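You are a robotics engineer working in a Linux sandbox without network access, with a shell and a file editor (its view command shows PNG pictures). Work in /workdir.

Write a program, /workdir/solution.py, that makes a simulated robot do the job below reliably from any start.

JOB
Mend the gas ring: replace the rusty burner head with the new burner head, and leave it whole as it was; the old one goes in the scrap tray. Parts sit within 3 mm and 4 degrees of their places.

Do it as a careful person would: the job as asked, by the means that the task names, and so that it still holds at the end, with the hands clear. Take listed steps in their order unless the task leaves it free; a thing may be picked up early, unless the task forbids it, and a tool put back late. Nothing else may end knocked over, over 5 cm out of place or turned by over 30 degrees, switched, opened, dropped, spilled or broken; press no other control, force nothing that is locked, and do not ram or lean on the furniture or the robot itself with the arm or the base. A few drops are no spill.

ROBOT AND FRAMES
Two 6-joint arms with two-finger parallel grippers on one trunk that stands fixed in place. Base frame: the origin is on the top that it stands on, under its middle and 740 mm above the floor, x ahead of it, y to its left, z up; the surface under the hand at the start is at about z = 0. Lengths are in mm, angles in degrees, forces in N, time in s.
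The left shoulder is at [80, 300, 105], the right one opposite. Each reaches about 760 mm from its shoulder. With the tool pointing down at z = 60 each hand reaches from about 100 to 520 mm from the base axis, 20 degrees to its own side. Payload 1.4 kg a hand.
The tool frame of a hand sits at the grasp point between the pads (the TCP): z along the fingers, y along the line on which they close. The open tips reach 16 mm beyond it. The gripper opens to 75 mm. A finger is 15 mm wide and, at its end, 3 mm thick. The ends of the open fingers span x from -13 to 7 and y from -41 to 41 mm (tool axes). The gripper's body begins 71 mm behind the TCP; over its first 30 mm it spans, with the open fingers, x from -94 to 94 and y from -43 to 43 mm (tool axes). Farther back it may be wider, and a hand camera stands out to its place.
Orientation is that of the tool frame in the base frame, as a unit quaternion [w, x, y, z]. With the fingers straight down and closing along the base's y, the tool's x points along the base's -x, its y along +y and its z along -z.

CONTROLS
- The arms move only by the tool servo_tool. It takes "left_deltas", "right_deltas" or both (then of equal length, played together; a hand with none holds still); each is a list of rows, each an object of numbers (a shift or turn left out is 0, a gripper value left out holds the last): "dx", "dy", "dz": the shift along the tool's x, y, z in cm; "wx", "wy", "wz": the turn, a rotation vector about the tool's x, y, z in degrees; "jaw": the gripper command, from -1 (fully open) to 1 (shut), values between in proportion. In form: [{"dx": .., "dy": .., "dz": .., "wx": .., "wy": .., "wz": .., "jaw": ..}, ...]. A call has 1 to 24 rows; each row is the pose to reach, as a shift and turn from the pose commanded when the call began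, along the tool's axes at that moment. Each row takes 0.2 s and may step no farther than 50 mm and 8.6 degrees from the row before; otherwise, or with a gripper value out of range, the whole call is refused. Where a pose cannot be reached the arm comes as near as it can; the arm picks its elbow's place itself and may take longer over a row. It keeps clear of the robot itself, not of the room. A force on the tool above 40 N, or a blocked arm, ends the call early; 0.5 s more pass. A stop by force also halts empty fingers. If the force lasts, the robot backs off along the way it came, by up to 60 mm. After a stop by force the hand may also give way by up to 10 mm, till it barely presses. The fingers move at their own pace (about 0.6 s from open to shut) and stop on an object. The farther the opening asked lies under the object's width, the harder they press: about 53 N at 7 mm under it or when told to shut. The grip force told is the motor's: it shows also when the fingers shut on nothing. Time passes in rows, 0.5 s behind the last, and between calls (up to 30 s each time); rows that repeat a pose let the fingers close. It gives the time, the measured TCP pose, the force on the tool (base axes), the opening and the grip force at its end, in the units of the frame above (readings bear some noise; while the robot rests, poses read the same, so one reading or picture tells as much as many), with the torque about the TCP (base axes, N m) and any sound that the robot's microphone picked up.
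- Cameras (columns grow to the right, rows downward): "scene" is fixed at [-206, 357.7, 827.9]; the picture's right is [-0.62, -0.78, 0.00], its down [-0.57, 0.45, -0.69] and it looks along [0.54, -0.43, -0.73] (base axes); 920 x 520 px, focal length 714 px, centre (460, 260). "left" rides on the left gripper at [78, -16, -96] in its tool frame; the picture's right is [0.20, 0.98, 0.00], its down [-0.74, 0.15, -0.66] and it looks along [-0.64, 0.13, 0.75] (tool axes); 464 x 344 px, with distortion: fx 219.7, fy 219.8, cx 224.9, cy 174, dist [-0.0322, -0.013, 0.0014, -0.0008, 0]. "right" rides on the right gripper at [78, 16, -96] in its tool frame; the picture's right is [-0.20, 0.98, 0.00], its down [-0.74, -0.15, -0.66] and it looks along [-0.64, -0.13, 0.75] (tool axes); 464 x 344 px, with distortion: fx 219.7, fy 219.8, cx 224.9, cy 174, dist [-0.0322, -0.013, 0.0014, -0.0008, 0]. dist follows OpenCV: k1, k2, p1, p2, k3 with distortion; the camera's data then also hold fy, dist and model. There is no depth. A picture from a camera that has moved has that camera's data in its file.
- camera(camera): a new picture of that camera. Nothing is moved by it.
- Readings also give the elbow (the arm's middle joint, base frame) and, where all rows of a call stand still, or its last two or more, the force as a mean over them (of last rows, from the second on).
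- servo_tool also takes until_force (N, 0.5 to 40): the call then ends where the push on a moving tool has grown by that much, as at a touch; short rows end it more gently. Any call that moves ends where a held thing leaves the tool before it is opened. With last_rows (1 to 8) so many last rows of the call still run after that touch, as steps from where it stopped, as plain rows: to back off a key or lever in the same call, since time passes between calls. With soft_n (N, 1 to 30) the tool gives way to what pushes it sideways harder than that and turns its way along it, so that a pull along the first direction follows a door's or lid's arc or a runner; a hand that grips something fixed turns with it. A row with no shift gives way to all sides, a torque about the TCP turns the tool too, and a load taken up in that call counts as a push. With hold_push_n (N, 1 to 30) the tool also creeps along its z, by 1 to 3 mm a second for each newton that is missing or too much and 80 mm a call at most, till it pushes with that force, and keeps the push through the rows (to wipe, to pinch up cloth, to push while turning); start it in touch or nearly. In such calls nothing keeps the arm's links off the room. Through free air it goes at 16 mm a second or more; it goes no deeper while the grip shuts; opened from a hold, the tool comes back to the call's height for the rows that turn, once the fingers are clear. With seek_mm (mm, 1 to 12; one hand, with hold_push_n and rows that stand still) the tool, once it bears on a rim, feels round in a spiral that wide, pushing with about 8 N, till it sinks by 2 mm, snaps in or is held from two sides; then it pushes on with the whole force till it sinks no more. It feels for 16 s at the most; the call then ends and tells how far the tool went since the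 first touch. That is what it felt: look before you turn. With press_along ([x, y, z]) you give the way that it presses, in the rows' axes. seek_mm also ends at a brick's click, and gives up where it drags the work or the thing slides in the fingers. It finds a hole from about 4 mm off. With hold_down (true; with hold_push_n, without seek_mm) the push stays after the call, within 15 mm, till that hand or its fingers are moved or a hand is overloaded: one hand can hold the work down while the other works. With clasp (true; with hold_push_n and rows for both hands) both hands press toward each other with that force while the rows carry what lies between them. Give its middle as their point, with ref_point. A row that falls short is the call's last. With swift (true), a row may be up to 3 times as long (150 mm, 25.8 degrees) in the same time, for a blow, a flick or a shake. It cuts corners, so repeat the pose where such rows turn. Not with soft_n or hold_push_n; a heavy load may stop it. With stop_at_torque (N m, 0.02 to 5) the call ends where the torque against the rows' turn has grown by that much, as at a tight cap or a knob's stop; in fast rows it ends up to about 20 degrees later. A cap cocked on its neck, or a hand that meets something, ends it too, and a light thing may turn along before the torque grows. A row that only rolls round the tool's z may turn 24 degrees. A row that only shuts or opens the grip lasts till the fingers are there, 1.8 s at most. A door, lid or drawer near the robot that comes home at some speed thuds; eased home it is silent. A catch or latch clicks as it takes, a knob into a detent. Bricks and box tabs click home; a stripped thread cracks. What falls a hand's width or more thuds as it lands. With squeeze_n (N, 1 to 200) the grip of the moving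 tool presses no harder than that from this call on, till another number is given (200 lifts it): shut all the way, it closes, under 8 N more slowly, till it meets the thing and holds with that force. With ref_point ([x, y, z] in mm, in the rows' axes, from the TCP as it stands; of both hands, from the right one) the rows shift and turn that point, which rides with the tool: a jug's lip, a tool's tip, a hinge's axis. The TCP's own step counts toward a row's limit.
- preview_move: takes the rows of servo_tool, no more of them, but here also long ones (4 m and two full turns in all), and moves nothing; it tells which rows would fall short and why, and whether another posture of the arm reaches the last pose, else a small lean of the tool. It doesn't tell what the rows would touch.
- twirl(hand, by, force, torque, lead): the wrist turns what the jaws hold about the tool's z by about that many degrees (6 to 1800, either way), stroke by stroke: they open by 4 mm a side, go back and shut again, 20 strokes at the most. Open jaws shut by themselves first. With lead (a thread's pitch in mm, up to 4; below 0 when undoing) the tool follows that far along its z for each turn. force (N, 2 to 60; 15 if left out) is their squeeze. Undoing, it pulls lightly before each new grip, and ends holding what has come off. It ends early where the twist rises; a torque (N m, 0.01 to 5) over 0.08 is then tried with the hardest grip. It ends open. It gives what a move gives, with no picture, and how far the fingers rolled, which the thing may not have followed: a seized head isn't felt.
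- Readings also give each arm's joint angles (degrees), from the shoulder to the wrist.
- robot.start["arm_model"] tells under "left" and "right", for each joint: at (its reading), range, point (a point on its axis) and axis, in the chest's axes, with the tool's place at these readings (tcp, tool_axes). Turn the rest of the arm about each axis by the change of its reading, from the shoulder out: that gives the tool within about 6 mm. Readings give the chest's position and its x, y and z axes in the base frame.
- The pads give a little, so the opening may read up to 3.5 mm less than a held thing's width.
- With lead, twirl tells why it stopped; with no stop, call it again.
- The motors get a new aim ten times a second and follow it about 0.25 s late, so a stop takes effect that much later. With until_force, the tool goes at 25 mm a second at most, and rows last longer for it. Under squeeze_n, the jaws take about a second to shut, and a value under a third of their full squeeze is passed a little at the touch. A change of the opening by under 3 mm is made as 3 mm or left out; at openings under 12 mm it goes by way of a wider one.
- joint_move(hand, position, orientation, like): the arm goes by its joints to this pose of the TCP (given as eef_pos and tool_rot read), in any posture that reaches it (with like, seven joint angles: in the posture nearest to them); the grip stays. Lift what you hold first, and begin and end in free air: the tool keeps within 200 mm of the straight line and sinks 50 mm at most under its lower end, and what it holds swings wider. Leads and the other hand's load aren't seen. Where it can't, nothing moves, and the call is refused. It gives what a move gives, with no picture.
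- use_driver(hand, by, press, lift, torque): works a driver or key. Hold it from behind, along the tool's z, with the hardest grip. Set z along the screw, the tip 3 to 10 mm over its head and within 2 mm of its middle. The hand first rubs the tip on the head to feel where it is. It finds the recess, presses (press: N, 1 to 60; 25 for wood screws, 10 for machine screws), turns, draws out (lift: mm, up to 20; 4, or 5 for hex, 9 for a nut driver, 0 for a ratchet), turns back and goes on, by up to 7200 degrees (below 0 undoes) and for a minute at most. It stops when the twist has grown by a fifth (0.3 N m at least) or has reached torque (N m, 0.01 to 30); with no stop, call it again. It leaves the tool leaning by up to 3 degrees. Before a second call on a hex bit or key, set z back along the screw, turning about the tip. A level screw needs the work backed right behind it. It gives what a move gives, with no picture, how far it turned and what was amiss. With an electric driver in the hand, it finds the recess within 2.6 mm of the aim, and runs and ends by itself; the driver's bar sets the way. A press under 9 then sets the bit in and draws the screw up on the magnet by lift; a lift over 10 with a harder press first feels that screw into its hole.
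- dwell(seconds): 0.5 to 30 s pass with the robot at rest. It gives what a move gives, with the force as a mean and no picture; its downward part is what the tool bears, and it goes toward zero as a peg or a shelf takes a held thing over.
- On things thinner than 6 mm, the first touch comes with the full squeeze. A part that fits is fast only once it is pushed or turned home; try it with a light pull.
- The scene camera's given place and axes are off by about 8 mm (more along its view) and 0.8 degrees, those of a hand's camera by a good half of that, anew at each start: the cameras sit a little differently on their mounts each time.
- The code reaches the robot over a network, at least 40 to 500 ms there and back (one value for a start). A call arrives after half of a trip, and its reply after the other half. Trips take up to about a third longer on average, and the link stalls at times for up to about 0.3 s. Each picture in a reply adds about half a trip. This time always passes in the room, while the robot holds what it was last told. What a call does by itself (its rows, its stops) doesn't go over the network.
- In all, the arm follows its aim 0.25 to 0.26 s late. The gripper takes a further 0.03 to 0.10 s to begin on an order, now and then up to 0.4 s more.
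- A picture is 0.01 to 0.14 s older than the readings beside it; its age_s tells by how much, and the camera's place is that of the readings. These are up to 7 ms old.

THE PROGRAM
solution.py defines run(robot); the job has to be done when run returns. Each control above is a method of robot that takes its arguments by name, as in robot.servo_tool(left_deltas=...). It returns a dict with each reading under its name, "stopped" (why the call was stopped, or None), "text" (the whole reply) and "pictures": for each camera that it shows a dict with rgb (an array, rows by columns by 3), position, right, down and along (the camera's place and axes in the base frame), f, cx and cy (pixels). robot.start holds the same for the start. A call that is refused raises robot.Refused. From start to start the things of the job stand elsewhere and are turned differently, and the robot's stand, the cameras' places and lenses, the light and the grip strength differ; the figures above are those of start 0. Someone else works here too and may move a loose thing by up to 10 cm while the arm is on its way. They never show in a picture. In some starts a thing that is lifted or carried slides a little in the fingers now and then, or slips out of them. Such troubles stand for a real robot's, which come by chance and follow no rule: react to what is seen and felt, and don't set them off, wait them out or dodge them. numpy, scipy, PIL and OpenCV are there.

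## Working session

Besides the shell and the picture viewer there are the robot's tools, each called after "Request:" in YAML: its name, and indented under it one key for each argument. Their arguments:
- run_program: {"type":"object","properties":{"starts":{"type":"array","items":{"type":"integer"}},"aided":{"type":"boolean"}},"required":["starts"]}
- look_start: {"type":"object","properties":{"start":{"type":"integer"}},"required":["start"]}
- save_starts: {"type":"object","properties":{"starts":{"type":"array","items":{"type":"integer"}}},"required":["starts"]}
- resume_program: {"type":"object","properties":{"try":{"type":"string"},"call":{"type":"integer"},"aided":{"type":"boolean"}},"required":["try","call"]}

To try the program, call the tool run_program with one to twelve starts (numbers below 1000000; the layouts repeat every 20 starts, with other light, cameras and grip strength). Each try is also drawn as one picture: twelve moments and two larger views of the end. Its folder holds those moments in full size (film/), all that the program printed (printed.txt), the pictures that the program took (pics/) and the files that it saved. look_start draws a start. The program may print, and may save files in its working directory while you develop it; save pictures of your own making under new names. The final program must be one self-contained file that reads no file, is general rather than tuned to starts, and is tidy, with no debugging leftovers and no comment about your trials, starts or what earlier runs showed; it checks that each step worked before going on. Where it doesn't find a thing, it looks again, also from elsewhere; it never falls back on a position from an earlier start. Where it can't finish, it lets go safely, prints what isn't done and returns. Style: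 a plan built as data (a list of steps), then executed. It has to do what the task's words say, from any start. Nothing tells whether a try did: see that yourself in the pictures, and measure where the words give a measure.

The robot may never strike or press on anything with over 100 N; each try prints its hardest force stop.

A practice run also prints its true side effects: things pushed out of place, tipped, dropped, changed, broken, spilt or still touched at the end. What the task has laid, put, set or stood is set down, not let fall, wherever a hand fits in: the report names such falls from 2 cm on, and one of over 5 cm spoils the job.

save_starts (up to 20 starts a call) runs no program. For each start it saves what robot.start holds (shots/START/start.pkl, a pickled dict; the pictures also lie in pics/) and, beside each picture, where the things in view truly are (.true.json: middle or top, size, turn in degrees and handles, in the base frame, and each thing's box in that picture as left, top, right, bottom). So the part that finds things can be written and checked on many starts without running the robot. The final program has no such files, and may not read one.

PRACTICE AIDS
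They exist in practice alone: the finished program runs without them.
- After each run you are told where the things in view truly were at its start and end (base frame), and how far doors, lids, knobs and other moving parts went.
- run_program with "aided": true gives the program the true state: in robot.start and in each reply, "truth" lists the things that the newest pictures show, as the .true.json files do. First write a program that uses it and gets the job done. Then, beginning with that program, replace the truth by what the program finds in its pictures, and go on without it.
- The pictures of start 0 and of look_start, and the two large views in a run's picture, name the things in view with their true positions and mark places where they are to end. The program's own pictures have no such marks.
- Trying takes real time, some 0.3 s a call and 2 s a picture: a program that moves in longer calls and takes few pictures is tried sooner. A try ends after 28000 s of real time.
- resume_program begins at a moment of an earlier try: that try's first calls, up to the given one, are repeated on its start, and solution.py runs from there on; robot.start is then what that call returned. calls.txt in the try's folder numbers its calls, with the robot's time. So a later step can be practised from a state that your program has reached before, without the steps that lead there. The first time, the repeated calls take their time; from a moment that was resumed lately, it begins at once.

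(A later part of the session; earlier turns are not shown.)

```bash
cd /workdir && cat src/a_geometry.py src/b_shapes.py src/c_parts.py
```

```text
from collections import Counter, namedtuple
from dataclasses import dataclass
from itertools import islice, product, takewhile

import cv2
import numpy as np
from scipy.spatial.transform import Rotation

# ---------------------------------------------------------------- geometry

UP = np.array([0.0, 0.0, 1.0])


def frame(position=(0, 0, 0), rotation=None):
    pose = np.eye(4)
    pose[:3, 3] = position
    if rotation is not None:
        pose[:3, :3] = rotation
    return pose


def turn(vector):
    """Rotation matrix of a rotation vector in degrees."""
    return Rotation.from_rotvec(vector, degrees=True).as_matrix()


def turn_of(rotation):
    return Rotation.from_matrix(rotation).as_rotvec(degrees=True)


def upright(position, yaw=0.0):
    return frame(position, turn(UP * yaw))


def inverse(pose):
    return frame(-pose[:3, :3].T @ pose[:3, 3], pose[:3, :3].T)


def apply(pose, points):
    return np.asarray(points, float) @ pose[:3, :3].T + pose[:3, 3]


def nudge(step):
    """Pose of a six-vector: shift in mm, then turn in degrees."""
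    return frame(step[:3], turn(step[3:]))


def nudge_of(pose):
    return np.r_[pose[:3, 3], turn_of(pose[:3, :3])]


def shifted(pose, shift):
    return frame(pose[:3, 3] + shift, pose[:3, :3])


def unit(vectors):
    vectors = np.asarray(vectors, float)
    return vectors / np.maximum(np.linalg.norm(vectors, axis=-1, keepdims=True), 1e-9)


def heading(vector):
    return float(np.degrees(np.arctan2(vector[1], vector[0])))


def toward(angle):
    return np.array([np.cos(np.radians(angle)), np.sin(np.radians(angle)), 0.0])


def wrap(angle, period=360.0):
    return (angle + period / 2) % period - period / 2


def tilt_of(pose):
    return float(np.degrees(np.arccos(np.clip(pose[2, 2], -1, 1))))


def apart(a, b):
    """Horizontal distance of two points."""
    return float(np.hypot(a[0] - b[0], a[1] - b[1]))


def grid(xs, ys, z=0.0):
    x, y = np.meshgrid(xs, ys, indexing="ij")
    return np.c_[x.ravel(), y.ravel(), np.full(x.size, z)]


def circle(radius, count, z=0.0):
    angle = np.arange(count) * 2 * np.pi / count
    return np.c_[radius * np.cos(angle), radius * np.sin(angle), np.full(count, z)]


# ---------------------------------------------------------------- shapes

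# Colour channels as weights of red, green and blue; the last three are blind to the tan of a table.
BRIGHTNESS, WARMTH, GOLDNESS, REDNESS, BLUENESS = range(5)
CHANNELS = np.array([[1 / 3, 1 / 3, 1 / 3], [1, 1, -2], [0.44, 0.48, -1.23], [1.32, -1.44, 0], [-0.8, 0, 0.8]], np.float32)
# How an edge shows: (channel, sign of the step going outward; 0 for either sign).
DARK, PALE, ANY = (BRIGHTNESS, 1), (BRIGHTNESS, -1), (BRIGHTNESS, 0)
GREY, BRASS, RUST, BLUE = (WARMTH, 1), (GOLDNESS, -1), (REDNESS, -1), (BLUENESS, -1)
EDGE = np.dtype([("point", float, 3), ("tangent", float, 3), ("faces", float, (2, 3)),
                 ("channel", int), ("sign", int), ("outline", bool)])


class Shape:
    """A rigid thing: sample points on its edges, and the solids that hide what lies behind."""

    def __init__(self):
        self.edges, self.corners = np.zeros(0, EDGE), np.zeros((0, 3))
        self.lathes, self.blocks = [], []

    def _edge(self, points, tangents, faces, look, outline):
        edges = np.zeros(len(points), EDGE)
        edges["point"], edges["tangent"], edges["outline"] = points, tangents, outline
        edges["faces"][:, 0], edges["faces"][:, 1] = faces
        edges["channel"], edges["sign"] = look
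        self.edges = np.concatenate([self.edges, edges])

    def lathe(self, profile, outlines, creases=(), dark=False):
        """Add a solid of revolution; its (r, z) corners run counter-clockwise.

        Outlines count only where they bound the solid in the picture, creases only inside it.
        """
        profile = np.array(profile, float)
        low, high, reach = profile[:, 1].min(), profile[:, 1].max(), profile[:, 0].max()
        inside = np.zeros((int(4 * (high - low)) + 2, int(4 * reach) + 3), np.uint8)
        cv2.fillPoly(inside, [np.round(4 * (profile - [0, low])).astype(np.int32)], 1)
        self.lathes.append((inside.astype(bool), low, high, reach, dark))
        self.corners = np.vstack([self.corners, *(circle(radius, 24, height) for radius, height in profile)])
        sides = unit(np.roll(profile, -1, 0) - profile)
        for outline, looks in ((True, outlines), (False, dict.fromkeys(creases, ANY))):
            for index, look in looks.items():
                radius, height = profile[index]
                radial = circle(1, 40 if radius < 15 else 64 if radius < 30 else 96 if radius < 60 else 144)
                faces = [radial * dz - UP * dr for dr, dz in (sides[index - 1], sides[index])]
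                self._edge(radial * radius + UP * height, np.cross(UP, radial), faces, look, outline)
        return self

    def block(self, first, second, look=None, counts=(0, 0, 0), trim=0.0):
        """Add the convex solid between two quadrilaterals.

        counts: samples on each side of the first, of the second, and between them; trim: rounded corners.
        """
        corners = np.array([*first, *second], float)
        self.corners = np.vstack([self.corners, corners])
        quads = [(0, 1, 2, 3), (4, 5, 6, 7)] + [(i, (i + 1) % 4, (i + 1) % 4 + 4, i + 4) for i in range(4)]
        middles = np.array([corners[list(q)].mean(0) for q in quads])
        normals = unit([np.cross(corners[c] - corners[a], corners[d] - corners[b]) for a, b, c, d in quads])
        normals *= np.sign(np.sum(normals * (middles - corners.mean(0)), 1))[:, None]
        self.blocks.append((normals, np.sum(normals * middles, 1), look == DARK))
        for i in range(4):
            j = (i + 1) % 4
            lines = ((i, j, 0, i + 2), (i + 4, j + 4, 1, i + 2), (i, i + 4, i + 2, (i - 1) % 4 + 2))
            for count, (a, b, *faces) in zip(counts, lines):
                if count:
                    along = unit(corners[b] - corners[a])
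                    points = np.linspace(corners[a] + trim * along, corners[b] - trim * along, 2 * count + 1)[1::2]
                    self._edge(points, along, normals[faces], look, True)
        return self

    def meets(self, starts, rays):
        """How far rays go till they meet the thing: its other solids (first row) and its dark ones (second row)."""
        first = np.full((2, len(starts)), np.inf)
        for normals, offsets, dark in self.blocks:
            room, rate = offsets - starts @ normals.T, rays @ normals.T
            when = room / np.where(np.abs(rate) < 1e-9, 1e-9, rate)
            enter = np.where(rate < 0, when, 0).max(1).clip(0)
            enter[enter >= np.where(rate >= 0, when, np.inf).min(1)] = np.inf
            first[int(dark)] = np.minimum(first[int(dark)], enter)
        for inside, low, high, reach, dark in self.lathes:
            rise = np.where(np.abs(rays[:, 2]) < 1e-3, 1e-3, rays[:, 2])
            ends = np.sort((np.array([low, high]) - starts[:, 2:]) / rise[:, None], 1)
            level = np.maximum(np.linalg.norm(rays[:, :2], axis=1, keepdims=True), 1e-3)
            nearest = -np.sum(starts[:, :2] * rays[:, :2], 1, keepdims=True) / level ** 2
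            ends = np.clip(ends, nearest - reach / level, nearest + reach / level).clip(0)
            steps = ends[:, :1] + (ends[:, 1:] - ends[:, :1]) * np.linspace(0.01, 0.99, 30)
            path = starts[:, None] + steps[..., None] * rays[:, None]
            row = np.round(4 * (path[..., 2] - low)).astype(int).clip(0, inside.shape[0] - 1)
            column = np.round(4 * np.hypot(path[..., 0], path[..., 1])).astype(int).clip(0, inside.shape[1] - 1)
            met = inside[row, column] & (ends[:, 1:] > ends[:, :1])
            first[int(dark)] = np.minimum(first[int(dark)], np.where(met, steps, np.inf).min(1))
        return first


def rectangle(x0, x1, y0, y1, z):
    return np.array([[x0, y0, z], [x1, y0, z], [x1, y1, z], [x0, y1, z]], float)


def joined(members):
    """One shape out of (shape, height) pairs on a common axis."""
    whole = Shape()
    for shape, height in members:
        edges = shape.edges.copy()
        edges["point"] += UP * height
        whole.edges = np.concatenate([whole.edges, edges])
        whole.blocks += [(normals, offsets + normals[:, 2] * height, dark) for normals, offsets, dark in shape.blocks]
        whole.lathes += [(inside, low + height, high + height, *rest) for inside, low, high, *rest in shape.lathes]
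    return whole


# ---------------------------------------------------------------- how the things are made
# Each has its origin on its axis, at the height of its underside.

def make_support():
    shape = Shape().lathe([(80, 0), (90, 0), (90, 7), (80, 7)], {1: DARK, 2: DARK}, dark=True)
    for angle in (45, 135, 225, 315):
        spin = turn(UP * angle).T
        inner, outer = ([(r, -2.2, 49), (r, 2.2, 49), (r, 2.2, 62), (r, -2.2, 62)] @ spin for r in (31.4, 94.9))
        shape.block(inner, outer, DARK, (3, 3, 18))
        foot, top = (rectangle(83.8, 94.9, -2.2, 2.2, z) @ spin for z in (7, 49))
        shape.block(foot, top, DARK, (0, 0, 12))
    return shape


def make_stove():
    shape = Shape().block(*(rectangle(-120, 120, -109.6, 109.6, z) for z in (6, 57.3)), PALE, (0, 40, 0), 8)
    drip_tray = [(0, 58), (100, 58), (100, 62), (79, 62), (77, 70), (75.6, 70), (72.8, 62), (0, 62)]
    shape.lathe(drip_tray, {1: ANY, 2: ANY}, (5, 6))
    return shape.lathe([(8.9, 62), (11.5, 62), (11.5, 78), (8.9, 78)], {3: ANY}, (3,))


def make_head(look):
    profile = [(12.8, 0), (26, 0), (26, 21), (36, 21), (36, 24), (24, 24), (24, 31), (22, 33), (14.4, 33), (12.8, 31.4)]
    return Shape().lathe(profile, {0: ANY, 1: look, 3: look, 4: look, 9: ANY}, (0, 1, 2, 6, 7, 9), dark=True)


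def make_ring():
    profile = [(26.2, 0), (40, 0), (40, 8), (37.1, 15), (25, 15)]
    return Shape().lathe(profile, dict.fromkeys(range(5), BRASS), (0, 1, 4))


def make_cap():
    profile = [(0, 0), (10.4, 0), (11.9, 1.7), (11.9, 7), (19, 7), (19, 18.4), (0, 22)]
    return Shape().lathe(profile, {1: DARK, 4: DARK, 5: DARK}, (2, 3, 4, 5), dark=True)


def make_tray():
    return Shape().block(*(rectangle(-65, 65, -65, 65, z) for z in (0, 32)), BLUE, (24, 24, 0), 12)


def make_leaflet():
    """A board that leans back along +y, with its origin in the middle of its foot."""
    front = np.array([[-210, 0, 0], [210, 0, 0], [210, 150, 265], [-210, 150, 265]], float)
    return Shape().block(front, front + [0, 3, -1], PALE, (40, 40, 0))


def make_fingers(gap):
    """The fingertips as the hand's camera sees them, in the tool's frame."""
    def section(side, z, thickness, back_z):
        front, back = (side * (gap / 2 - 0.28 + 0.048 * (16 - v)) for v in (z, back_z))
        x, out = -3.8 - 0.887 * (16 - back_z), side * thickness
        return [(x, back, back_z), (6, front, z), (6, front + out, z), (x, back + out, back_z)]

    shape = Shape()
    for side in (-1, 1):
        knee = section(side, -10.7, 6.58, -10.7)
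        shape.block(section(side, 16, 3.04, 14.5), knee, DARK, (3, 0, 10))
        shape.block(knee, section(side, -28.8, 13.2, -28.8), DARK, (0, 0, 18))
    return shape


def finger_sections(gap, side):
    """Cross-sections of a hull round one finger, from its tip to its root."""
    inner = side * (gap / 2 - 1.2)
    return [rectangle(-5 - 0.887 * (16 - z), 7, inner, inner + side * thickness, z)
            for z, thickness in ((17, 5), (-10, 10), (-66, 30))]


def make_hand(gap):
    """A hull round the fingers and the gripper's body, for what they hide."""
    shape = Shape().block(rectangle(-60, 22, -90, 90, -62), rectangle(-60, 22, -90, 90, -100))
    for side in (-1, 1):
        tip, knee, root = finger_sections(gap, side)
        shape.block(tip, knee).block(knee, root)
    return shape
```

```bash
cd /workdir && cat src/d_fit.py src/e_arm.py
```

```text
# ---------------------------------------------------------------- fitting shapes to pictures

class Picture:
    """A camera's picture with its lens model and its colour channels."""

    def __init__(self, data):
        self.rgb = np.asarray(data["rgb"], np.float32)
        self.size = np.array(self.rgb.shape[1::-1])
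        self.focal = np.array([data["f"], data.get("fy", data["f"])])
        self.centre = np.array([data["cx"], data["cy"]]) - 0.5
        self.lens = np.array(data.get("dist", np.zeros(5)), float)
        axes = np.column_stack([data["right"], data["down"], data["along"]])
        self.told = frame(data["position"], Rotation.from_matrix(axes).as_matrix())
        self.channels = self.rgb @ CHANNELS.T
        self.channels[..., 1:] = cv2.GaussianBlur(self.channels[..., 1:], (0, 0), 0.6)
        self.channels[..., BLUENESS] = self.channels[..., BLUENESS].clip(0)
        self._slopes = {}

    def project(self, points):
        depth = np.maximum(points[..., 2], 1.0)
        x, y = points[..., 0] / depth, points[..., 1] / depth
        k1, k2, p1, p2, k3 = self.lens
        r2 = np.minimum(x * x + y * y, 2.5)
        gain = 1 + r2 * (k1 + r2 * (k2 + r2 * k3))
        bent = [x * gain + 2 * p1 * x * y + p2 * (r2 + 2 * x * x), y * gain + 2 * p2 * x * y + p1 * (r2 + 2 * y * y)]
        return np.stack(bent, -1) * self.focal + self.centre

    def rays(self, pixels):
        pixels = np.asarray(pixels, float)
        rays = np.concatenate([(pixels - self.centre) / self.focal, np.ones_like(pixels[..., :1])], -1)
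        for _ in range(5):
            rays[..., :2] += (pixels - self.project(rays)) / self.focal
        return unit(rays)

    def contains(self, pixels, margin=0):
        return np.all((pixels >= margin) & (pixels <= self.size - 1 - margin), -1)

    def sample(self, image, pixels):
        pixels = pixels.astype(np.float32)
        return cv2.remap(image, pixels[..., 0], pixels[..., 1], cv2.INTER_LINEAR, borderMode=cv2.BORDER_REPLICATE)

    def coloured(self, colour):
        """Which pixels have a colour, given as ranges of brightness, red over green and blue over green."""
        red, green, blue = np.moveaxis(cv2.GaussianBlur(self.rgb, (0, 0), 1) + 4, 2, 0)
        measures = (red + green + blue) / 3, red / green, blue / green
        return np.all([(low < measure) & (measure < high) for measure, (low, high) in zip(measures, colour)], 0)

    def cover(self, solids):
        """For each pixel, how far off it meets the solids: as in Shape.meets."""
        columns, rows = (np.arange(1, size, 3) for size in self.size)
        rays = self.rays(np.stack(np.meshgrid(columns, rows), -1).reshape(-1, 2))
        first = cast(solids, 0 * rays, rays).reshape(2, len(rows), len(columns))
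        return first[:, np.minimum(np.arange(self.size[1]) // 3, len(rows) - 1)[:, None],
                     np.minimum(np.arange(self.size[0]) // 3, len(columns) - 1)]

    def slopes(self, blur):
        """Gradients of the channels at about that scale, as shares of the brightness."""
        blur = 1.3 * 1.5 ** max(0, round(np.log(blur / 1.3) / np.log(1.5)))
        if blur not in self._slopes:
            soft = cv2.GaussianBlur(self.channels, (0, 0), blur)
            self._slopes[blur] = blur * np.stack(np.gradient(soft, axis=(1, 0)), -1) / (soft[..., :1, None] + 25)
        return self._slopes[blur]


def cast(solids, starts, rays):
    """Shape.meets for several (shape, pose) pairs."""
    first = np.full((2, len(starts)), np.inf)
    for shape, pose in solids:
        first = np.minimum(first, shape.meets(apply(inverse(pose), starts), rays @ pose[:3, :3]))
    return first


def hidden_by(solids, points):
    """Which points lie behind any of the (shape, pose) pairs; all in the camera's frame."""
    return cast(solids, points, unit(-points)).min(0) < np.linalg.norm(points, axis=1)


def visible_edges(picture, shape, pose, others=()):
    """The edge samples that show; poses are in the camera's frame."""
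    edges, eye = shape.edges, inverse(pose)[:3, 3]
    facing = np.sum(edges["faces"] * unit(eye - edges["point"])[:, None], 2)
    seen = apply(pose, edges["point"])
    shown = np.where(edges["outline"], facing.prod(1) < 0, facing.min(1) > 0.2)
    edges = edges[shown & (seen[:, 2] > 20) & picture.contains(picture.project(seen), 3)]
    starts, solids = apply(pose, edges["point"] + 0.6 * unit(edges["faces"].sum(1))), [(shape, pose), *others]
    hidden = hidden_by(solids, starts)
    dark = np.flatnonzero((edges["channel"] == BRIGHTNESS) & (edges["sign"] > 0))
    if len(dark):    # a dark edge does not show before its own thing, and shows either way before another dark one
        behind = starts[dark], unit(starts[dark])
        hidden[dark] |= cast(solids[:1], *behind).argmin(0) == 1
        edges["sign"][dark[cast(others, *behind).argmin(0) == 1]] = 0
    return edges[~hidden]


def edge_pixels(picture, edges, pose):
    """Where edge samples lie in the picture, and their outward normals there."""
    pixels, ahead, outside = (picture.project(apply(pose, edges["point"] + 0.2 * way))
                              for way in (0, edges["tangent"], edges["faces"].sum(1)))
    normals = unit(ahead - pixels)[:, ::-1] * [1, -1]
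    return pixels, normals * np.where(np.sum(normals * (outside - pixels), 1) < 0, -1, 1)[:, None]


def find_steps(picture, edges, pixels, normals, window):
    """Offset (px, along the normal) of the best colour step near each sample, and how clear it is (0 to 1)."""
    offsets = np.arange(-window - 1.5, window + 1.6, 0.5)
    lines = pixels[:, None] + offsets[:, None] * normals[:, None]
    across = (normals[:, ::-1] * [1, -1])[:, None]
    profiles = sum(picture.sample(picture.channels, lines + side * across) for side in (-1, 0, 1)) / 3
    rows, sign = np.arange(len(edges)), edges["sign"][:, None]
    values = profiles[rows, :, edges["channel"]]
    slope = (values[:, 4:] + values[:, 3:-1] - values[:, 1:-3] - values[:, :-4]) / 2
    slope = np.where(sign == 0, np.abs(slope), slope * sign)
    contrast = (slope / (profiles[:, 2:-2, 0] + 25))[:, 1:-1]
    before, here, after = slope[:, :-2], slope[:, 1:-1], slope[:, 2:]
    offsets = offsets[3:-3]
    merit = np.sqrt(contrast.clip(0, 0.5)) * np.exp(-0.5 * (offsets / (0.8 * window)) ** 2)
    merit *= (here >= before) & (here > after)
    best = merit.argmax(1)
    a, b, c = before[rows, best], here[rows, best], after[rows, best]
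    fine = 0.25 * (c - a) / np.maximum(2 * b - a - c, 1e-3)
    clear = np.clip((contrast[rows, best] - 0.035) / 0.09, 0, 1) * (merit[rows, best] > 0)
    return offsets[best] + fine.clip(-0.3, 0.3), clear


@dataclass
class Fit:
    pose: np.ndarray     # of the thing, in the camera's frame
    score: float         # share of the expected edge that is there
    count: int           # number of edge samples in view
    weight: np.ndarray   # information matrix of the pose, in the thing's axes

    def merit(self, par=0.3):
        """Edge samples that are there, beyond a share that counts as chance."""
        return (self.score - par) * self.count


def refine(picture, shape, pose, spread, others=(), windows=(5, 4, 3, 2, 2, 1.5), prior=None):
    """Fit a shape's pose; spread is how far (mm, degrees, in its axes) it may lie from the prior."""
    prior = pose if prior is None else prior
    stiffness = np.diag(1 / np.asarray(spread, float) ** 2)
    probes = [nudge(0.01 * axis) for axis in np.eye(6)]
    for number, window in enumerate(windows):
        if number % 3 == 0:
            edges = visible_edges(picture, shape, pose, others)
            if len(edges) < 12:
                return Fit(pose, 0.0, len(edges), np.zeros((6, 6)))
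        pixels, normals = edge_pixels(picture, edges, pose)
        offsets, clear = find_steps(picture, edges, pixels, normals, window)
        slopes = np.column_stack([
            np.sum((picture.project(apply(pose @ probe, edges["point"])) - pixels) * normals, 1) / 0.01
            for probe in probes])
        astray, step = nudge_of(inverse(prior) @ pose), np.zeros(6)
        for scale in (0.6, 0.4, 0.3, 0.3):
            weights = clear / (1 + ((offsets - slopes @ step) / (scale * window)) ** 2) ** 2
            weight = slopes.T @ (slopes * weights[:, None])
            step = np.linalg.solve(weight + stiffness, slopes.T @ (weights * offsets) - stiffness @ astray)
        pose = pose @ nudge(step)
    agree = clear * np.exp(-0.5 * ((offsets - slopes @ step) / 0.7) ** 2)
    return Fit(pose, float(agree.mean()), len(edges), weight)


def scan(picture, shape, pose, reach, step, others):
    """Shift a shape by up to reach, in its own plane unless that is seen edge on; returns the best two (merit, pose)."""
    edges = visible_edges(picture, shape, pose, others)
    if len(edges) < 20:
        return []
    share, edges = len(edges) ** 0.3, edges[::len(edges) // 130 + 1]
    pixel = np.linalg.norm(apply(pose, edges["point"].mean(0))) / picture.focal[0]
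    step = max(step, 1.2 * pixel)
    span = np.arange(-(reach // step), reach // step + 1) * step
    shifts, sight = grid(span, span), unit(inverse(pose)[:3, 3])
    if abs(sight[2]) < 0.35:
        across = unit(np.cross(UP, sight))
        shifts = shifts @ [across, np.cross(sight, across), sight]
    pixels = np.round(picture.project(apply(pose, edges["point"][:, None] + shifts))).astype(int)
    column, row = np.moveaxis(pixels.clip(0, picture.size - 1), 2, 0)
    slopes = picture.slopes(0.6 * step / pixel)[row, column, edges["channel"][:, None]]
    slope, sign = np.sum(slopes * edge_pixels(picture, edges, pose)[1][:, None], -1), edges["sign"][:, None]
    slope = np.where(sign == 0, 0.5 * np.abs(slope), slope * sign)
    merit = (slope.clip(-0.03, 0.07) * picture.contains(pixels)).mean(0) * share
    best = merit.argmax()
    second = np.where(np.abs(shifts - shifts[best]).max(1) > 3 * step, merit, -1).argmax()
    return [(merit[i], pose @ frame(shifts[i])) for i in (best, second)]


def hunt(picture, shape, poses, reach, spread, others=(), keep=3):
    """Best fit of a shape that lies within reach (mm) of one of these poses."""
    step = np.clip(np.abs(shape.edges["point"][:, :2]).max() / 14, 1, 4.5)
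    found = sorted((hit for pose in poses for hit in scan(picture, shape, pose, reach, step, others)),
                   key=lambda hit: -hit[0])
    fits = [refine(picture, shape, pose, spread, others) for _, pose in found[:keep]]
    if not fits:
        return Fit(np.eye(4), 0.0, 0, np.zeros((6, 6)))
    return refine(picture, shape, max(fits, key=Fit.merit).pose, spread, others, (3, 2, 1.5, 1.5))


def seek(picture, camera, shape, period, places, reach, spread, others=(), yaws=None):
    """Best fit of a shape that stands within reach of one of these places, however it is turned."""
    eye = inverse(camera)
    yaws = np.arange(0, min(period, 90) or 1, 22.5) if yaws is None else yaws
    fit = hunt(picture, shape, [eye @ upright(place, yaw) for place in places for yaw in yaws], reach, spread, others, 8)
    if period and fit.count:
        turned = [fit.pose @ upright(0, yaw) for yaw in np.arange(0, period, 6)]
        fit = hunt(picture, shape, turned, 10, spread, others)
    return fit


def fill(picture, shape, pose, others, coloured):
    """The share of a shape's outline that has coloured pixels just inside it."""
    edges = visible_edges(picture, shape, pose, others)
    edges = edges[edges["outline"] & (edges["sign"] != 0)]
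    if len(edges) < 12:
        return 0.0
    pixels, normals = edge_pixels(picture, edges, pose)
    return float(picture.sample(coloured.astype(np.float32), (pixels - 2 * normals)[None]).mean())


def patches(picture, weights, points, radius, count):
    """Indices of the points (camera's frame) round which the pixels weigh most, no two of them close together."""
    total, pixels = cv2.integral(weights.astype(np.float32)), picture.project(points)
    half = 0.85 * radius * picture.focal / np.linalg.norm(points, axis=1, keepdims=True)
    (left, top), (right, bottom) = (np.round(pixels + side * half).astype(int).clip(0, picture.size).T for side in (-1, 1))
    share = (total[bottom, right] - total[top, right] - total[bottom, left] + total[top, left]) / half.prod(1) / 4
    chosen = []
    while len(chosen) < count and share.max(initial=0) > 0.04:
        chosen.append(share.argmax())
        share[np.linalg.norm((points - points[chosen[-1]]), axis=1) < 0.5 * radius + 12] = 0
    return chosen

# ---------------------------------------------------------------- the arms

class Failure(Exception):
    """A step did not work."""


def hand_down(yaw, lean=0.0, roll=0.0):
    """Fingers down, facing that way and leaning forward by lean."""
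    return Rotation.from_euler("ZYX", [yaw, -lean, roll], degrees=True).as_matrix() @ np.diag([-1.0, 1.0, -1.0])


def hand_angles(pose):
    """The yaw, lean and roll of a hand's pose."""
    return Rotation.from_matrix(pose[:3, :3] @ np.diag([-1.0, 1.0, -1.0])).as_euler("ZYX", degrees=True) * [1, -1, 1]


class Arm:
    """One arm. Its poses are true ones: the readings, corrected by what its camera has seen."""

    def __init__(self, robot, side, readings):
        self.robot, self.side, self.readings = robot, side, readings
        model = robot.start["arm_model"][side]
        chest = np.array(robot.start["chest position"])
        self.used = np.linalg.norm(model["axis"], axis=1) > 0.5
        self.zero, self.limits = np.array(model["at"])[self.used], np.array(model["range"])[self.used]
        self.pivots = np.array(model["point"])[self.used] + chest
        self.axes = unit(np.array(model["axis"])[self.used])
        self.tool = frame(model["tcp"] + chest, Rotation.from_matrix(np.transpose(model["tool_axes"])).as_matrix())
        self.base = self.pivots[0] * [1, 1, 0]
        # Six joint offsets, then a nudge of the tool; and their covariance.
        self.error = np.zeros(12)
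        self.doubt = np.diag(np.square([1.5, 1.0, 1.0, 2.0, 2.0, 2.0, 2.5, 2.5, 2.5, 1.0, 1.0, 1.0]))
        self.lens = Picture(robot.start["pictures"][side])
        self.mount = inverse(self.told_pose()) @ self.lens.told
        self.load, self.held = None, None    # the part in the fingers, and its pose in the tool's frame

    # -- readings

    def read(self, name):
        return self.readings[f"{self.side}_{name}"]

    def joints(self):
        return np.array(self.read("joint angles"))[self.used]

    def told_pose(self):
        return frame(self.read("eef_pos"), Rotation.from_quat(np.roll(self.read("tool_rot"), -1)).as_matrix())

    def pose(self, error=None):
        error = self.error if error is None else error
        return self._bent(self.told_pose(), self.joints(), error[:6]) @ nudge(error[6:])

    def bearing(self, point):
        return heading(np.asarray(point)[:2] - self.base[:2])

    def askew(self, pose):
        """How far a hand's pose faces aside from the way that the arm stretches."""
        return wrap(heading(pose[:3, 1]) - 90 - self.bearing(pose[:3, 3]))

    def has_load(self):
        return self.load and abs(self.read("finger_gap") - self.load.width) < min(6, self.load.width / 2)

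    # -- kinematics

    def _chain(self, joints):
        """The tool's pose at these joint angles, and its rates (mm and degrees per degree)."""
        link, pivots, axes = np.eye(4), [], []
        for pivot, axis, spin in zip(self.pivots, self.axes, turn(self.axes * (joints - self.zero)[:, None])):
            pivots.append(apply(link, pivot))
            axes.append(link[:3, :3] @ axis)
            link = link @ frame(pivot - spin @ pivot, spin)
        pose = link @ self.tool
        return pose, np.hstack([np.radians(np.cross(axes, pose[:3, 3] - pivots)), axes]).T

    def _bent(self, pose, joints, offsets):
        change = self._chain(joints)[1] @ offsets
        return frame(pose[:3, 3] + change[:3], turn(change[3:]) @ pose[:3, :3])

    def _solve(self, goal):
        """Joint angles that give a pose, limits aside; None if it is out of reach."""
        joints, scale = self.zero.copy(), np.array([1, 1, 1, 3, 3, 3])
        for _ in range(40):
            pose, rates = self._chain(joints)
            miss = scale * np.r_[goal[:3, 3] - pose[:3, 3], turn_of(goal[:3, :3] @ pose[:3, :3].T)]
            if np.linalg.norm(miss) < 0.3:
                return joints
            rates = rates * scale[:, None]
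            step = np.linalg.solve(rates.T @ rates + 0.02 * np.eye(6), rates.T @ miss)
            joints += step * min(1, 25 / np.abs(step).max())
        return None

    def _to_told(self, goal):
        goal = goal @ inverse(nudge(self.error[6:]))
        joints = self._solve(goal)
        return self._bent(goal, self.joints() if joints is None else joints, -self.error[:6])

    def slack(self, goal):
        """Degrees that the tightest joint has left at a pose; below zero it cannot be reached."""
        joints = self._solve(self._to_told(goal))
        if joints is None:
            return -90.0
        return float(np.minimum(joints - self.limits[:, 0], self.limits[:, 1] - joints).min())

    def within_reach(self, goal, slack=1):
        """A pose, leant forward as far as is needed to reach it."""
        aside = toward(self.bearing(goal[:3, 3]) - 90)
        for lean in range(0, 31, 5):
            leant = frame(goal[:3, 3], turn(aside * lean) @ goal[:3, :3])
            if self.slack(leant) > slack:
                return leant
        return goal

    # -- motion

    def _servo(self, rows):
        try:
            reply = self.robot.servo_tool(**{f"{self.side}_deltas": rows})
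        except self.robot.Refused as refusal:
            raise Failure(f"a move of the {self.side} arm was refused: {refusal}") from refusal
        self.readings.update(reply)
        return reply["stopped"]

    def move(self, *goals, pace=26.0):
        """Go through poses in straight lines, pace mm a row."""
        path = [self.told_pose()]
        for goal in map(self._to_told, goals):
            start = path[-1]
            whole = nudge_of(inverse(start) @ goal)
            count = int(max(np.linalg.norm(whole[:3]) / pace, np.linalg.norm(whole[3:]) / 6)) + 1
            path += [start @ nudge(whole * (i + 1) / count) for i in range(count)]
        origin, path = path[0], path[1:]
        while path:
            steps = [nudge_of(inverse(origin) @ pose) / [10, 10, 10, 1, 1, 1] for pose in path[:24]]
            stopped = self._servo([dict(zip(("dx", "dy", "dz", "wx", "wy", "wz"), map(float, s))) for s in steps])
            if stopped:
                raise Failure(f"the {self.side} arm was stopped: {stopped}")
            origin, path = path[:24][-1], path[24:]

    def settle(self, goal, within=0.6, tries=4):
        """Creep onto a pose against the joints' friction; returns the distance left."""
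        for attempt in range(tries + 1):
            miss = nudge_of(inverse(self.pose()) @ goal)
            left = max(np.linalg.norm(miss[:3]), np.linalg.norm(miss[3:]))
            if left <= within or attempt == tries:
                return left
            self.move(goal, pace=8)

    def jaws(self, gap):
        """Ask for an opening; returns the one reached."""
        self._servo([{"jaw": float(np.clip(1 - gap / 37.6, -1, 1))}] * 2)
        return self.read("finger_gap")

    # -- sight

    def snap(self):
        return Picture(self.robot.camera(camera=self.side)["pictures"][self.side])

    def camera(self):
        return self.pose() @ self.mount

    def hand_in_view(self):
        return make_hand(self.read("finger_gap")), inverse(self.mount)

    def calibrate(self, picture):
        """Find how the camera sits on the hand from the fingers in its picture."""
        fingers = make_fingers(self.read("finger_gap"))
        fit = hunt(picture, fingers, [inverse(self.mount)], 14, [4, 4, 4, 0.3, 0.3, 0.3])
        if fit.score > 0.7:
            self.mount = inverse(fit.pose)
        return fit.score > 0.7

    def learn(self, fit, height):
        """Correct the arm by the fit of a thing that stands upright at a known height; returns its pose."""
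        self.doubt[6:, 6:] += np.diag(np.square([0.6, 0.6, 0.6, 0.2, 0.2, 0.2]))
        seen = self.camera() @ fit.pose
        start = np.r_[self.error, seen[:2, 3], heading(seen[:3, 0])]

        def standing(state):
            return upright([*state[12:14], height], state[14])

        def miss(state):
            return nudge_of(inverse(self.pose(state[:12]) @ self.mount @ fit.pose) @ standing(state))

        floor = np.diag(np.square([0.1, 0.1, 0.2, 0.1, 0.1, 0.1]))
        trust = np.linalg.inv(9 * np.linalg.inv(fit.weight + 1e-4 * np.eye(6)) + floor)
        prior = 1e-4 * np.eye(15)
        prior[:12, :12] = np.linalg.inv(self.doubt)
        rates = np.column_stack([(miss(start + 0.01 * axis) - miss(start)) / 0.01 for axis in np.eye(15)])
        covariance = np.linalg.inv(prior + rates.T @ trust @ rates)
        state = start
        for _ in range(2):
            state = state - covariance @ (rates.T @ trust @ miss(state) + prior @ (state - start))
        self.error, self.doubt = state[:12], covariance[:12, :12]
        return standing(state)
```

```bash
cd /workdir && cat src/f_bench.py src/g_plan.py
```

```text
# ---------------------------------------------------------------- what stands where

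PAD = np.array([1.0, 0.0, 12.0])    # where the fingertips bear, in the tool's frame
TRAY_FLOOR = 4.0
FOOT = 80.0                         # hands and parts stay this far from the axis of an arm's foot
SIDE = 565.0                        # and this near to the robot's middle plane

# Colours as ranges of brightness, red over green and blue over green.
BLACK = (0, 62), (0.9, 1.27), (0.66, 1.15)
STEEL = (25, 128), (0.88, 1.13), (0.82, 1.18)
GOLDEN = (18, 200), (1.15, 1.6), (0.1, 0.58)
RUSTY = (14, 140), (1.55, 3), (0.25, 0.75)

# A rounded box on its thing's floor, or only a wall of that shape.
Box = namedtuple("Box", "half_x half_y rounding top x y wall", defaults=(0, 0, np.inf))
# The height on a part down to which the fingertips go, by how it is found.
Tips = namedtuple("Tips", "seated standing fallen upside_down")


def disc(radius, top, wall=np.inf):
    return Box(radius, radius, radius, top, wall=wall)


@dataclass(eq=False)
class Thing:
    name: str
    shape: Shape
    boxes: list                # its bulk
    period: float = 0.0        # the turn after which it looks the same; 0 if it is round
    pose: np.ndarray = None
    doubt: float = 0.0         # how far off that pose may be
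    fallen: bool = False       # neither on its seat nor upright on the table
    lost: bool = False         # somewhere round that pose, if anywhere


class Part(Thing):
    """A part of the burner, and how it is held."""

    def __init__(self, name, shape, colour, seat, entry, tips, width, opening, sites=((0, 0, 0),), leeway=11, period=0):
        self.hull = shape.corners
        self.radius, self.height = np.linalg.norm(self.hull[:, :2], axis=1).max(), self.hull[:, 2].max()
        super().__init__(name, shape, [disc(self.radius, self.height)], period)
        self.colour, self.tips = colour, tips
        self.seat = frame(UP * seat)                # its pose on the gas ring
        self.entry = entry                          # how far it sinks over what locates it there
        self.width, self.opening = width, opening   # of the fingers, shut on it and clear of it
        self.sites = sites                          # where the fingers take it: (x, y, the way they face)
        self.leeway = leeway                        # how far the hand may well lean on it
        self.turns = period and list(range(0, 360, period))
        self.taken = None                           # the grip with which it was last taken

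    def grip(self, site, lean, tips):
        """The tool's pose in the part's frame; a lean round 180 takes it from its underside."""
        cos, sin = toward(lean)[:2]
        height = tips + 4 * cos + 5 * np.copysign(sin, cos)
        return frame([*site[:2], height], hand_down(site[2], lean)) @ frame(-PAD)

    def lying(self, rotation):
        """Its pose when it lies so on a floor, with its middle over the origin."""
        return frame([*(-rotation[:2, 2] * self.height / 2), -(self.hull @ rotation[2]).min()], rotation)

    def attitudes(self):
        """The rotations near which it may have come to lie."""
        tilts = (0, 12, 24) if self.period else (0, 20, 42, 65, 90, 115, 138, 160, 180)
        for tilt in tilts:
            for azimuth in np.linspace(0, 360, max(1, round(12 * toward(tilt)[1] ** 0.5)), endpoint=False):
                for spin in np.arange(0, self.period or 1, 15):
                    yield turn(toward(azimuth) * tilt) @ turn(UP * spin)

    def middle(self, pose):
        return apply(pose, UP * self.height / 2)


def hand_points(gap):
    """Points on the underside of the hand, in the tool's frame."""
    points = [grid(np.linspace(-94, 10, 6), np.linspace(-62, 62, 6), -69), grid([64, 96], [-30, 0, 30], -80)]
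    for side in (-1, 1):
        tip, knee, root = finger_sections(gap, side)
        points += [*np.linspace(tip, knee, 3), *np.linspace(knee, root, 6)[1:]]
    return np.vstack(points)


class Bench:
    """The things of the job, as far as they have been seen."""

    def __init__(self, bases):
        knobs = [Box(26, 138, 0, 50, x) for x in (-68, 68)]
        self.stove = Thing("gas ring", make_stove(),
                           [Box(122, 112, 6, 58), disc(100, 62), disc(80, 70, 8), disc(12, 78), *knobs], 180)
        self.tray = Thing("scrap tray", make_tray(), [Box(66, 66, 10, 32, wall=8)], 90)
        self.leaflet = Thing("leaflet", make_leaflet(),
                             [Box(212, 97 - 10 * i, 0, min(36 * (i + 1), 265), y=97 + 10 * i) for i in range(8)], 360)
        heads = [Part(name, make_head(look), colour, seat=62, entry=16, tips=Tips(24.8, 24.8, 24.8, 16), width=48, opening=62)
                 for name, look, colour in (("rusty burner head", RUST, RUSTY), ("new burner head", GREY, STEEL))]
        ring = Part("flame ring", make_ring(), GOLDEN, seat=86, entry=9, tips=Tips(8.5, 6, 4, 11), width=15, opening=28,
                    sites=((0, 32.4, 0), (0, -32.4, 0)), leeway=7)
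        cap = Part("burner cap", make_cap(), BLACK, seat=88, entry=7, tips=Tips(13.5, 13.5, 9, 16), width=36.5, opening=50)
        support = Part("pan support", make_support(), BLACK, seat=62, entry=8, tips=Tips(44, 44, 44, 66), width=4.6,
                       opening=26, sites=((-29, -29, 45),), period=90)
        self.stack = [heads[0], ring, cap, support]    # the parts that sit on the gas ring, from below
        self.parts = [heads[1], *self.stack]
        self.things = {thing.name: thing for thing in (self.leaflet, self.stove, self.tray, *self.parts)}
        self.fixtures = [Thing("arm's foot", None, [disc(FOOT, 300)], pose=frame(base)) for base in bases]
        self.fixtures += [Thing("mast", None, [disc(50, 50), disc(42, 78), disc(30, 130)], pose=frame()),
                          Thing("sides", None, [Box(1e3, 100, 0, 1e3, y=y) for y in (-SIDE - 100, SIDE + 100)], pose=frame())]
        self.barred = []                               # places on the table that turned out not to be bare

    # -- keeping track

    def shape_of(self, thing):
        if thing is not self.stove:
            return thing.shape
        return joined([(thing.shape, 0)] + [(part.shape, part.seat[2, 3]) for part in self.stack])

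    def members(self, thing):
        return [thing, *self.stack] if thing is self.stove else [thing]

    def standing(self, skip=()):
        return [thing for thing in self.things.values() if thing.pose is not None and thing not in skip]

    def note(self, thing, pose, doubt=0.0):
        if thing.pose is not None:
            change = heading(pose[:3, 0]) - heading(thing.pose[:3, 0])
            pose = pose @ upright(0, (wrap(change, thing.period) if thing.period else 0) - change)
        for member in self.members(thing):
            member.pose, member.doubt = pose if member is thing else pose @ member.seat, doubt

    def shift_doubtful(self, shift):
        """Take the offset of the scene camera out of what only that camera has seen."""
        for thing in self.standing():
            if thing.doubt:
                self.note(thing, shifted(thing.pose, shift), 20)

    def unseat(self, part):
        self.stack = [other for other in self.stack if other is not part]

    def lose(self, part, pose):
        """Note that a part lies somewhere round where it had this pose."""
        self.unseat(part)
        part.pose = upright([*pose[:2, 3], self.floor(pose[None, :3, 3], 0, [part])[0]], heading(pose[:3, 0]))
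        part.doubt, part.lost = 40, True

    def judge(self, part, pose):
        """Note a part as it has been seen: on its seat, standing on the table, or fallen."""
        self.unseat(part)
        miss = inverse(self.target(part, self.stove)) @ pose
        askew = wrap(heading(miss[:3, 0]), part.period) if part.period else 0
        seated = np.abs([np.hypot(*miss[:2, 3]) / 4.5, miss[2, 3] / 4.5, tilt_of(miss) / 4.5, askew / 3]).max() < 1
        standing = tilt_of(pose) < 6 and abs(pose[2, 3]) < 7 and self.room(pose[None, :3, 3], [part])[0] > 0
        part.fallen, part.lost = not (seated or standing), False
        if seated:
            self.stack = sorted([*self.stack, part], key=lambda part: part.seat[2, 3] + part.height)
            self.note(self.stove, self.stove.pose)
        else:
            self.note(part, pose if part.fallen else upright([*pose[:2, 3], 0], heading(pose[:3, 0])))

    def is_at(self, part, place):
        """Whether a part is on the gas ring, in the tray or (None) standing on the table."""
        if place is self.tray:
            middle = apply(inverse(place.pose), part.middle(part.pose))
            return np.abs(middle[:2]).max() < 50 and middle[2] < 42
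        return part in self.stack if place else not (part in self.stack or part.fallen)

    def bar(self, pose, radius):
        self.barred.append(Thing("unknown", None, [disc(radius, 0)], pose=pose))

    def target(self, part, place):
        """The pose that a part is to have on the gas ring or in the tray."""
        return place.pose @ (part.seat if place is self.stove else frame(UP * TRAY_FLOOR))

    # -- room

    @staticmethod
    def distances(things, points, hollow=False):
        """For each box of these things: the horizontal distance of the points from it, and its top."""
        spans, tops = [np.full(len(points), 1e3)], [0.0]
        for thing in things:
            flat = apply(inverse(upright(thing.pose[:3, 3], heading(thing.pose[:3, 0]))), points)[:, :2]
            for box in thing.boxes:
                beyond = np.abs(flat - [box.x, box.y]) - [box.half_x - box.rounding, box.half_y - box.rounding]
                span = np.linalg.norm(beyond.clip(0), axis=1) + beyond.max(1).clip(None, 0) - box.rounding
                spans.append((np.maximum(span, -span - box.wall) if hollow else span) - thing.doubt)
                tops.append(apply(thing.pose, thing.hull)[:, 2].max() if thing.fallen else thing.pose[2, 3] + box.top)
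        return np.array(spans), np.array(tops)[:, None]

    def clearance(self, points, skip):
        spans, tops = self.distances(self.standing(skip) + self.fixtures, points, hollow=True)
        return float(np.maximum(spans, points[:, 2] - tops).min())

    def lift(self, points, skip, margin=15.0):
        """How far points have to rise to pass over everything."""
        spans, tops = self.distances(self.standing(skip), points)
        spans[0] = 0
        return float(np.where(spans < margin + 5, tops + margin - points[:, 2], 0).max().clip(0))

    def room(self, points, skip):
        """How far points on the table are from the nearest thing."""
        return self.distances(self.standing(skip) + self.fixtures + self.barred, points)[0].min(0)

    def floor(self, points, within, skip):
        """The height of the highest thing that is within a horizontal distance of the points."""
        spans, tops = self.distances(self.standing(skip), points, hollow=True)
        return np.where(spans < within, tops, 0).max(0)

    def may_rest(self, part, middles, bottoms):
        """Whether a part with its middle and its lowest point there would lie on something, and not inside it."""
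        return ((bottoms < self.floor(middles, part.radius, [part]) + 10) & (bottoms > -10)
                & (middles[:, 2] > self.floor(middles, -8, [part]) - 20))

    def resting_places(self, part):
        """Where the middle of a fallen part may be."""
        points = np.vstack([grid(np.arange(-40, 700, 10), np.arange(-600, 601, 10), floor + part.height / 2)
                            for floor in (0, 60, 90)])
        return points[self.may_rest(part, points, points[:, 2] - part.height / 2)]


# ---------------------------------------------------------------- choosing arms, grips and places

LEANS = (0, 8, 16, 24)
YAWS = (0, 20, -20, 40, -40, 60, -60, 80, -80)
# The tilts at which a fallen part may be let go, and what each leaves to be done.
SETTINGS = ((0, 0), (15, 3), (-15, 3), (90, 10), (-90, 10), (100, 12), (-100, 12), (180, 20))


@dataclass
class Leg:
    """One carry by one arm."""
    cost: float
    arm: Arm = None
    grip: np.ndarray = None      # the tool's pose in the part's frame
    place: Thing = None          # where the part goes; None for the table
    target: np.ndarray = None


def cheapest(legs):
    return min(legs, key=lambda leg: leg.cost, default=Leg(np.inf))


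class Planner:
    def __init__(self, bench, arms):
        self.bench, self.arms = bench, arms

    def turn_for(self, arm, part, grip, pose, place, turns=None, yaws=YAWS, reluctance=0.0):
        """Turn a grip about the axis of a pose so that the hand has room and reach; returns (cost, turn).

        It is turned by one of these turns, else till the hand has one of these yaws.
        """
        skip, hand = [part, *self.bench.members(place)], hand_points(part.opening)
        options = []
        for angle in turns or [*(np.array(yaws) - arm.askew(pose @ grip)), *[0] * bool(reluctance)]:
            tool = pose @ upright(0, angle) @ grip
            points, askew = apply(tool, hand), abs(arm.askew(tool))
            if askew < 120 and np.all(points[:, 2] > 0.13 * (17 - hand[:, 2])):    # clear of the table
                clearance = self.bench.clearance(points, skip)
                cost = max(0, 25 - clearance) / 6 + max(0, 6 - clearance) + askew / 60 + reluctance * bool(angle)
                options += [(cost, angle)] * (clearance > 1)
        best = np.inf, 0
        for cost, angle in sorted(options)[:5]:
            if cost < best[0]:
                turned = pose @ upright(0, angle)
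                points = np.vstack([apply(turned @ grip, hand), apply(turned, part.hull)])
                raised = shifted(turned @ grip, UP * max(35, self.bench.lift(points, [part])))
                slack = min(arm.slack(turned @ grip), arm.slack(arm.within_reach(raised, 5) if part.fallen else raised))
                best = min(best, (cost + max(0, 12 - slack) / 6 if slack > 2 else np.inf, angle))
        return best[0], upright(0, best[1])

    def grips(self, part):
        """The grips for a part as it is, each as (cost, grip, turns that it may be given)."""
        if part.fallen:
            depths = (0, part.tips.fallen, 0), (0, part.tips.seated + 3, 3), (180, part.tips.upside_down, 0)
            return [(cost + (lean / 40) ** 2, part.grip(site, side + lean, tips), part.turns or list(range(0, 360, 10)))
                    for site in part.sites for side, tips, cost in depths for lean in range(-50, 61, 10)]
        grips = [(part.grip(site, lean, part.tips.seated), part.turns) for site in part.sites for lean in LEANS]
        grips += [(part.taken, [0])] * (part.taken is not None)
        return [(((173 - tilt_of(grip)) / part.leeway) ** 2, grip, turns) for grip, turns in grips]

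    def takes(self, arm, part, pose, place):
        """The ways in which an arm can take a part from a pose, as legs that lead nowhere yet."""
        legs = []
        for strain, grip, turns in self.grips(part):
            cost, turned = self.turn_for(arm, part, grip, pose, place, turns)
            legs.append(Leg(cost + strain, arm, turned @ grip))
        return sorted((leg for leg in legs if leg.cost < np.inf), key=lambda leg: leg.cost)

    def lead(self, takes, part, place, pose):
        """The best of these takes for setting the part down at a pose; on the gas ring, turned as it was."""
        turns, reluctance = None, 0
        if place is self.bench.stove:
            turns, reluctance = part.turns, 6 if part.period else 2 * (part.taken is not None)
        best = Leg(np.inf)
        for tilt, rest in SETTINGS if part.fallen else SETTINGS[:1]:
            # A part on its side is laid across the arm's way, where the hand can lean to either side.
            yaws = (80, -80, 95, -95) if 45 < abs(tilt) < 135 else YAWS
            for take in takes:
                if take.cost + rest < best.cost:
                    lying = part.lying(turn(take.grip[:3, 1] * tilt)) if tilt else frame()
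                    cost, turned = self.turn_for(take.arm, part, lying @ take.grip, pose, place, turns, yaws, reluctance)
                    best = cheapest([best, Leg(take.cost + rest + cost, take.arm, take.grip, place, pose @ turned @ lying)])
        return best

    def spots(self, part, users):
        """Free places on the table for these arms, the best first, each with its cost."""
        points = grid(np.arange(100, 560, 12), np.arange(-SIDE, SIDE, 12))
        room = self.bench.room(points, [part]) - part.radius
        cost = np.where(room > 18, (50 + 60 * part.fallen - room).clip(0) / 16, np.inf)
        cost += np.linalg.norm(points - part.pose[:3, 3], axis=1) / 250 + (np.abs(points[:, 1]) + 110 - SIDE).clip(0) / 30
        for arm in self.arms:
            reach = np.linalg.norm(points - arm.base, axis=1)
            if arm in users:
                cost += np.where((reach > 215) & (reach < 530), ((reach - 320) / 130) ** 2, np.inf)
            else:
                cost += (600 - reach).clip(0) / (280 if part.fallen else 70)
        while cost.min() < np.inf:
            best = cost.argmin()
            yield cost[best], frame(points[best])
            cost[np.linalg.norm(points - points[best], axis=1) < 30] = np.inf

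    def to_table(self, takes, part, place=None):
        """A leg to a free place; with a place to go on to, one where the other arm can take over."""
        best = Leg(np.inf)
        if not takes:
            return best
        users = [arm for arm in self.arms if place or arm is takes[0].arm]
        for cost, spot in islice(self.spots(part, users), 10 if part.fallen else 30):
            if cost + takes[0].cost + 1 > best.cost:
                break
            leg = self.lead(takes, part, None, spot)
            for arm in users:
                if arm is not takes[0].arm and leg.cost + cost < best.cost:
                    cost += self.lead(self.takes(arm, part, spot, None), part, place, self.bench.target(part, place)).cost
            leg.cost += cost
            best = cheapest([best, leg])
        return best

    def best_leg(self, part, place, takes):
        """The carry that starts a part on its way to a place (None: the table), given each arm's takes."""
        leg, place = Leg(np.inf), None if part.fallen else place
        if place:
            leg = cheapest(self.lead(ways, part, place, self.bench.target(part, place)) for ways in takes)
        if leg.cost > 5:
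            leg = cheapest([leg] + [self.to_table(ways, part, place) for ways in takes])
        if leg.cost == np.inf and place:
            leg = cheapest(self.to_table(ways, part) for ways in takes)
        if leg.cost == np.inf:
            raise Failure(f"no hand has the room and reach to move the {part.name}")
        return leg

    def next_leg(self, part, place, arms):
        start = self.bench.stove if part in self.bench.stack else None
        return self.best_leg(part, place, [self.takes(arm, part, part.pose, start) for arm in arms])

    def onward(self, arm, place):
        """The carry for what an arm holds, as it holds it."""
        return self.best_leg(arm.load, place, [[Leg(0.0, arm, inverse(arm.held))]])

    def can_take(self, part):
        return any(self.takes(arm, part, part.pose, None) for arm in self.arms)
```

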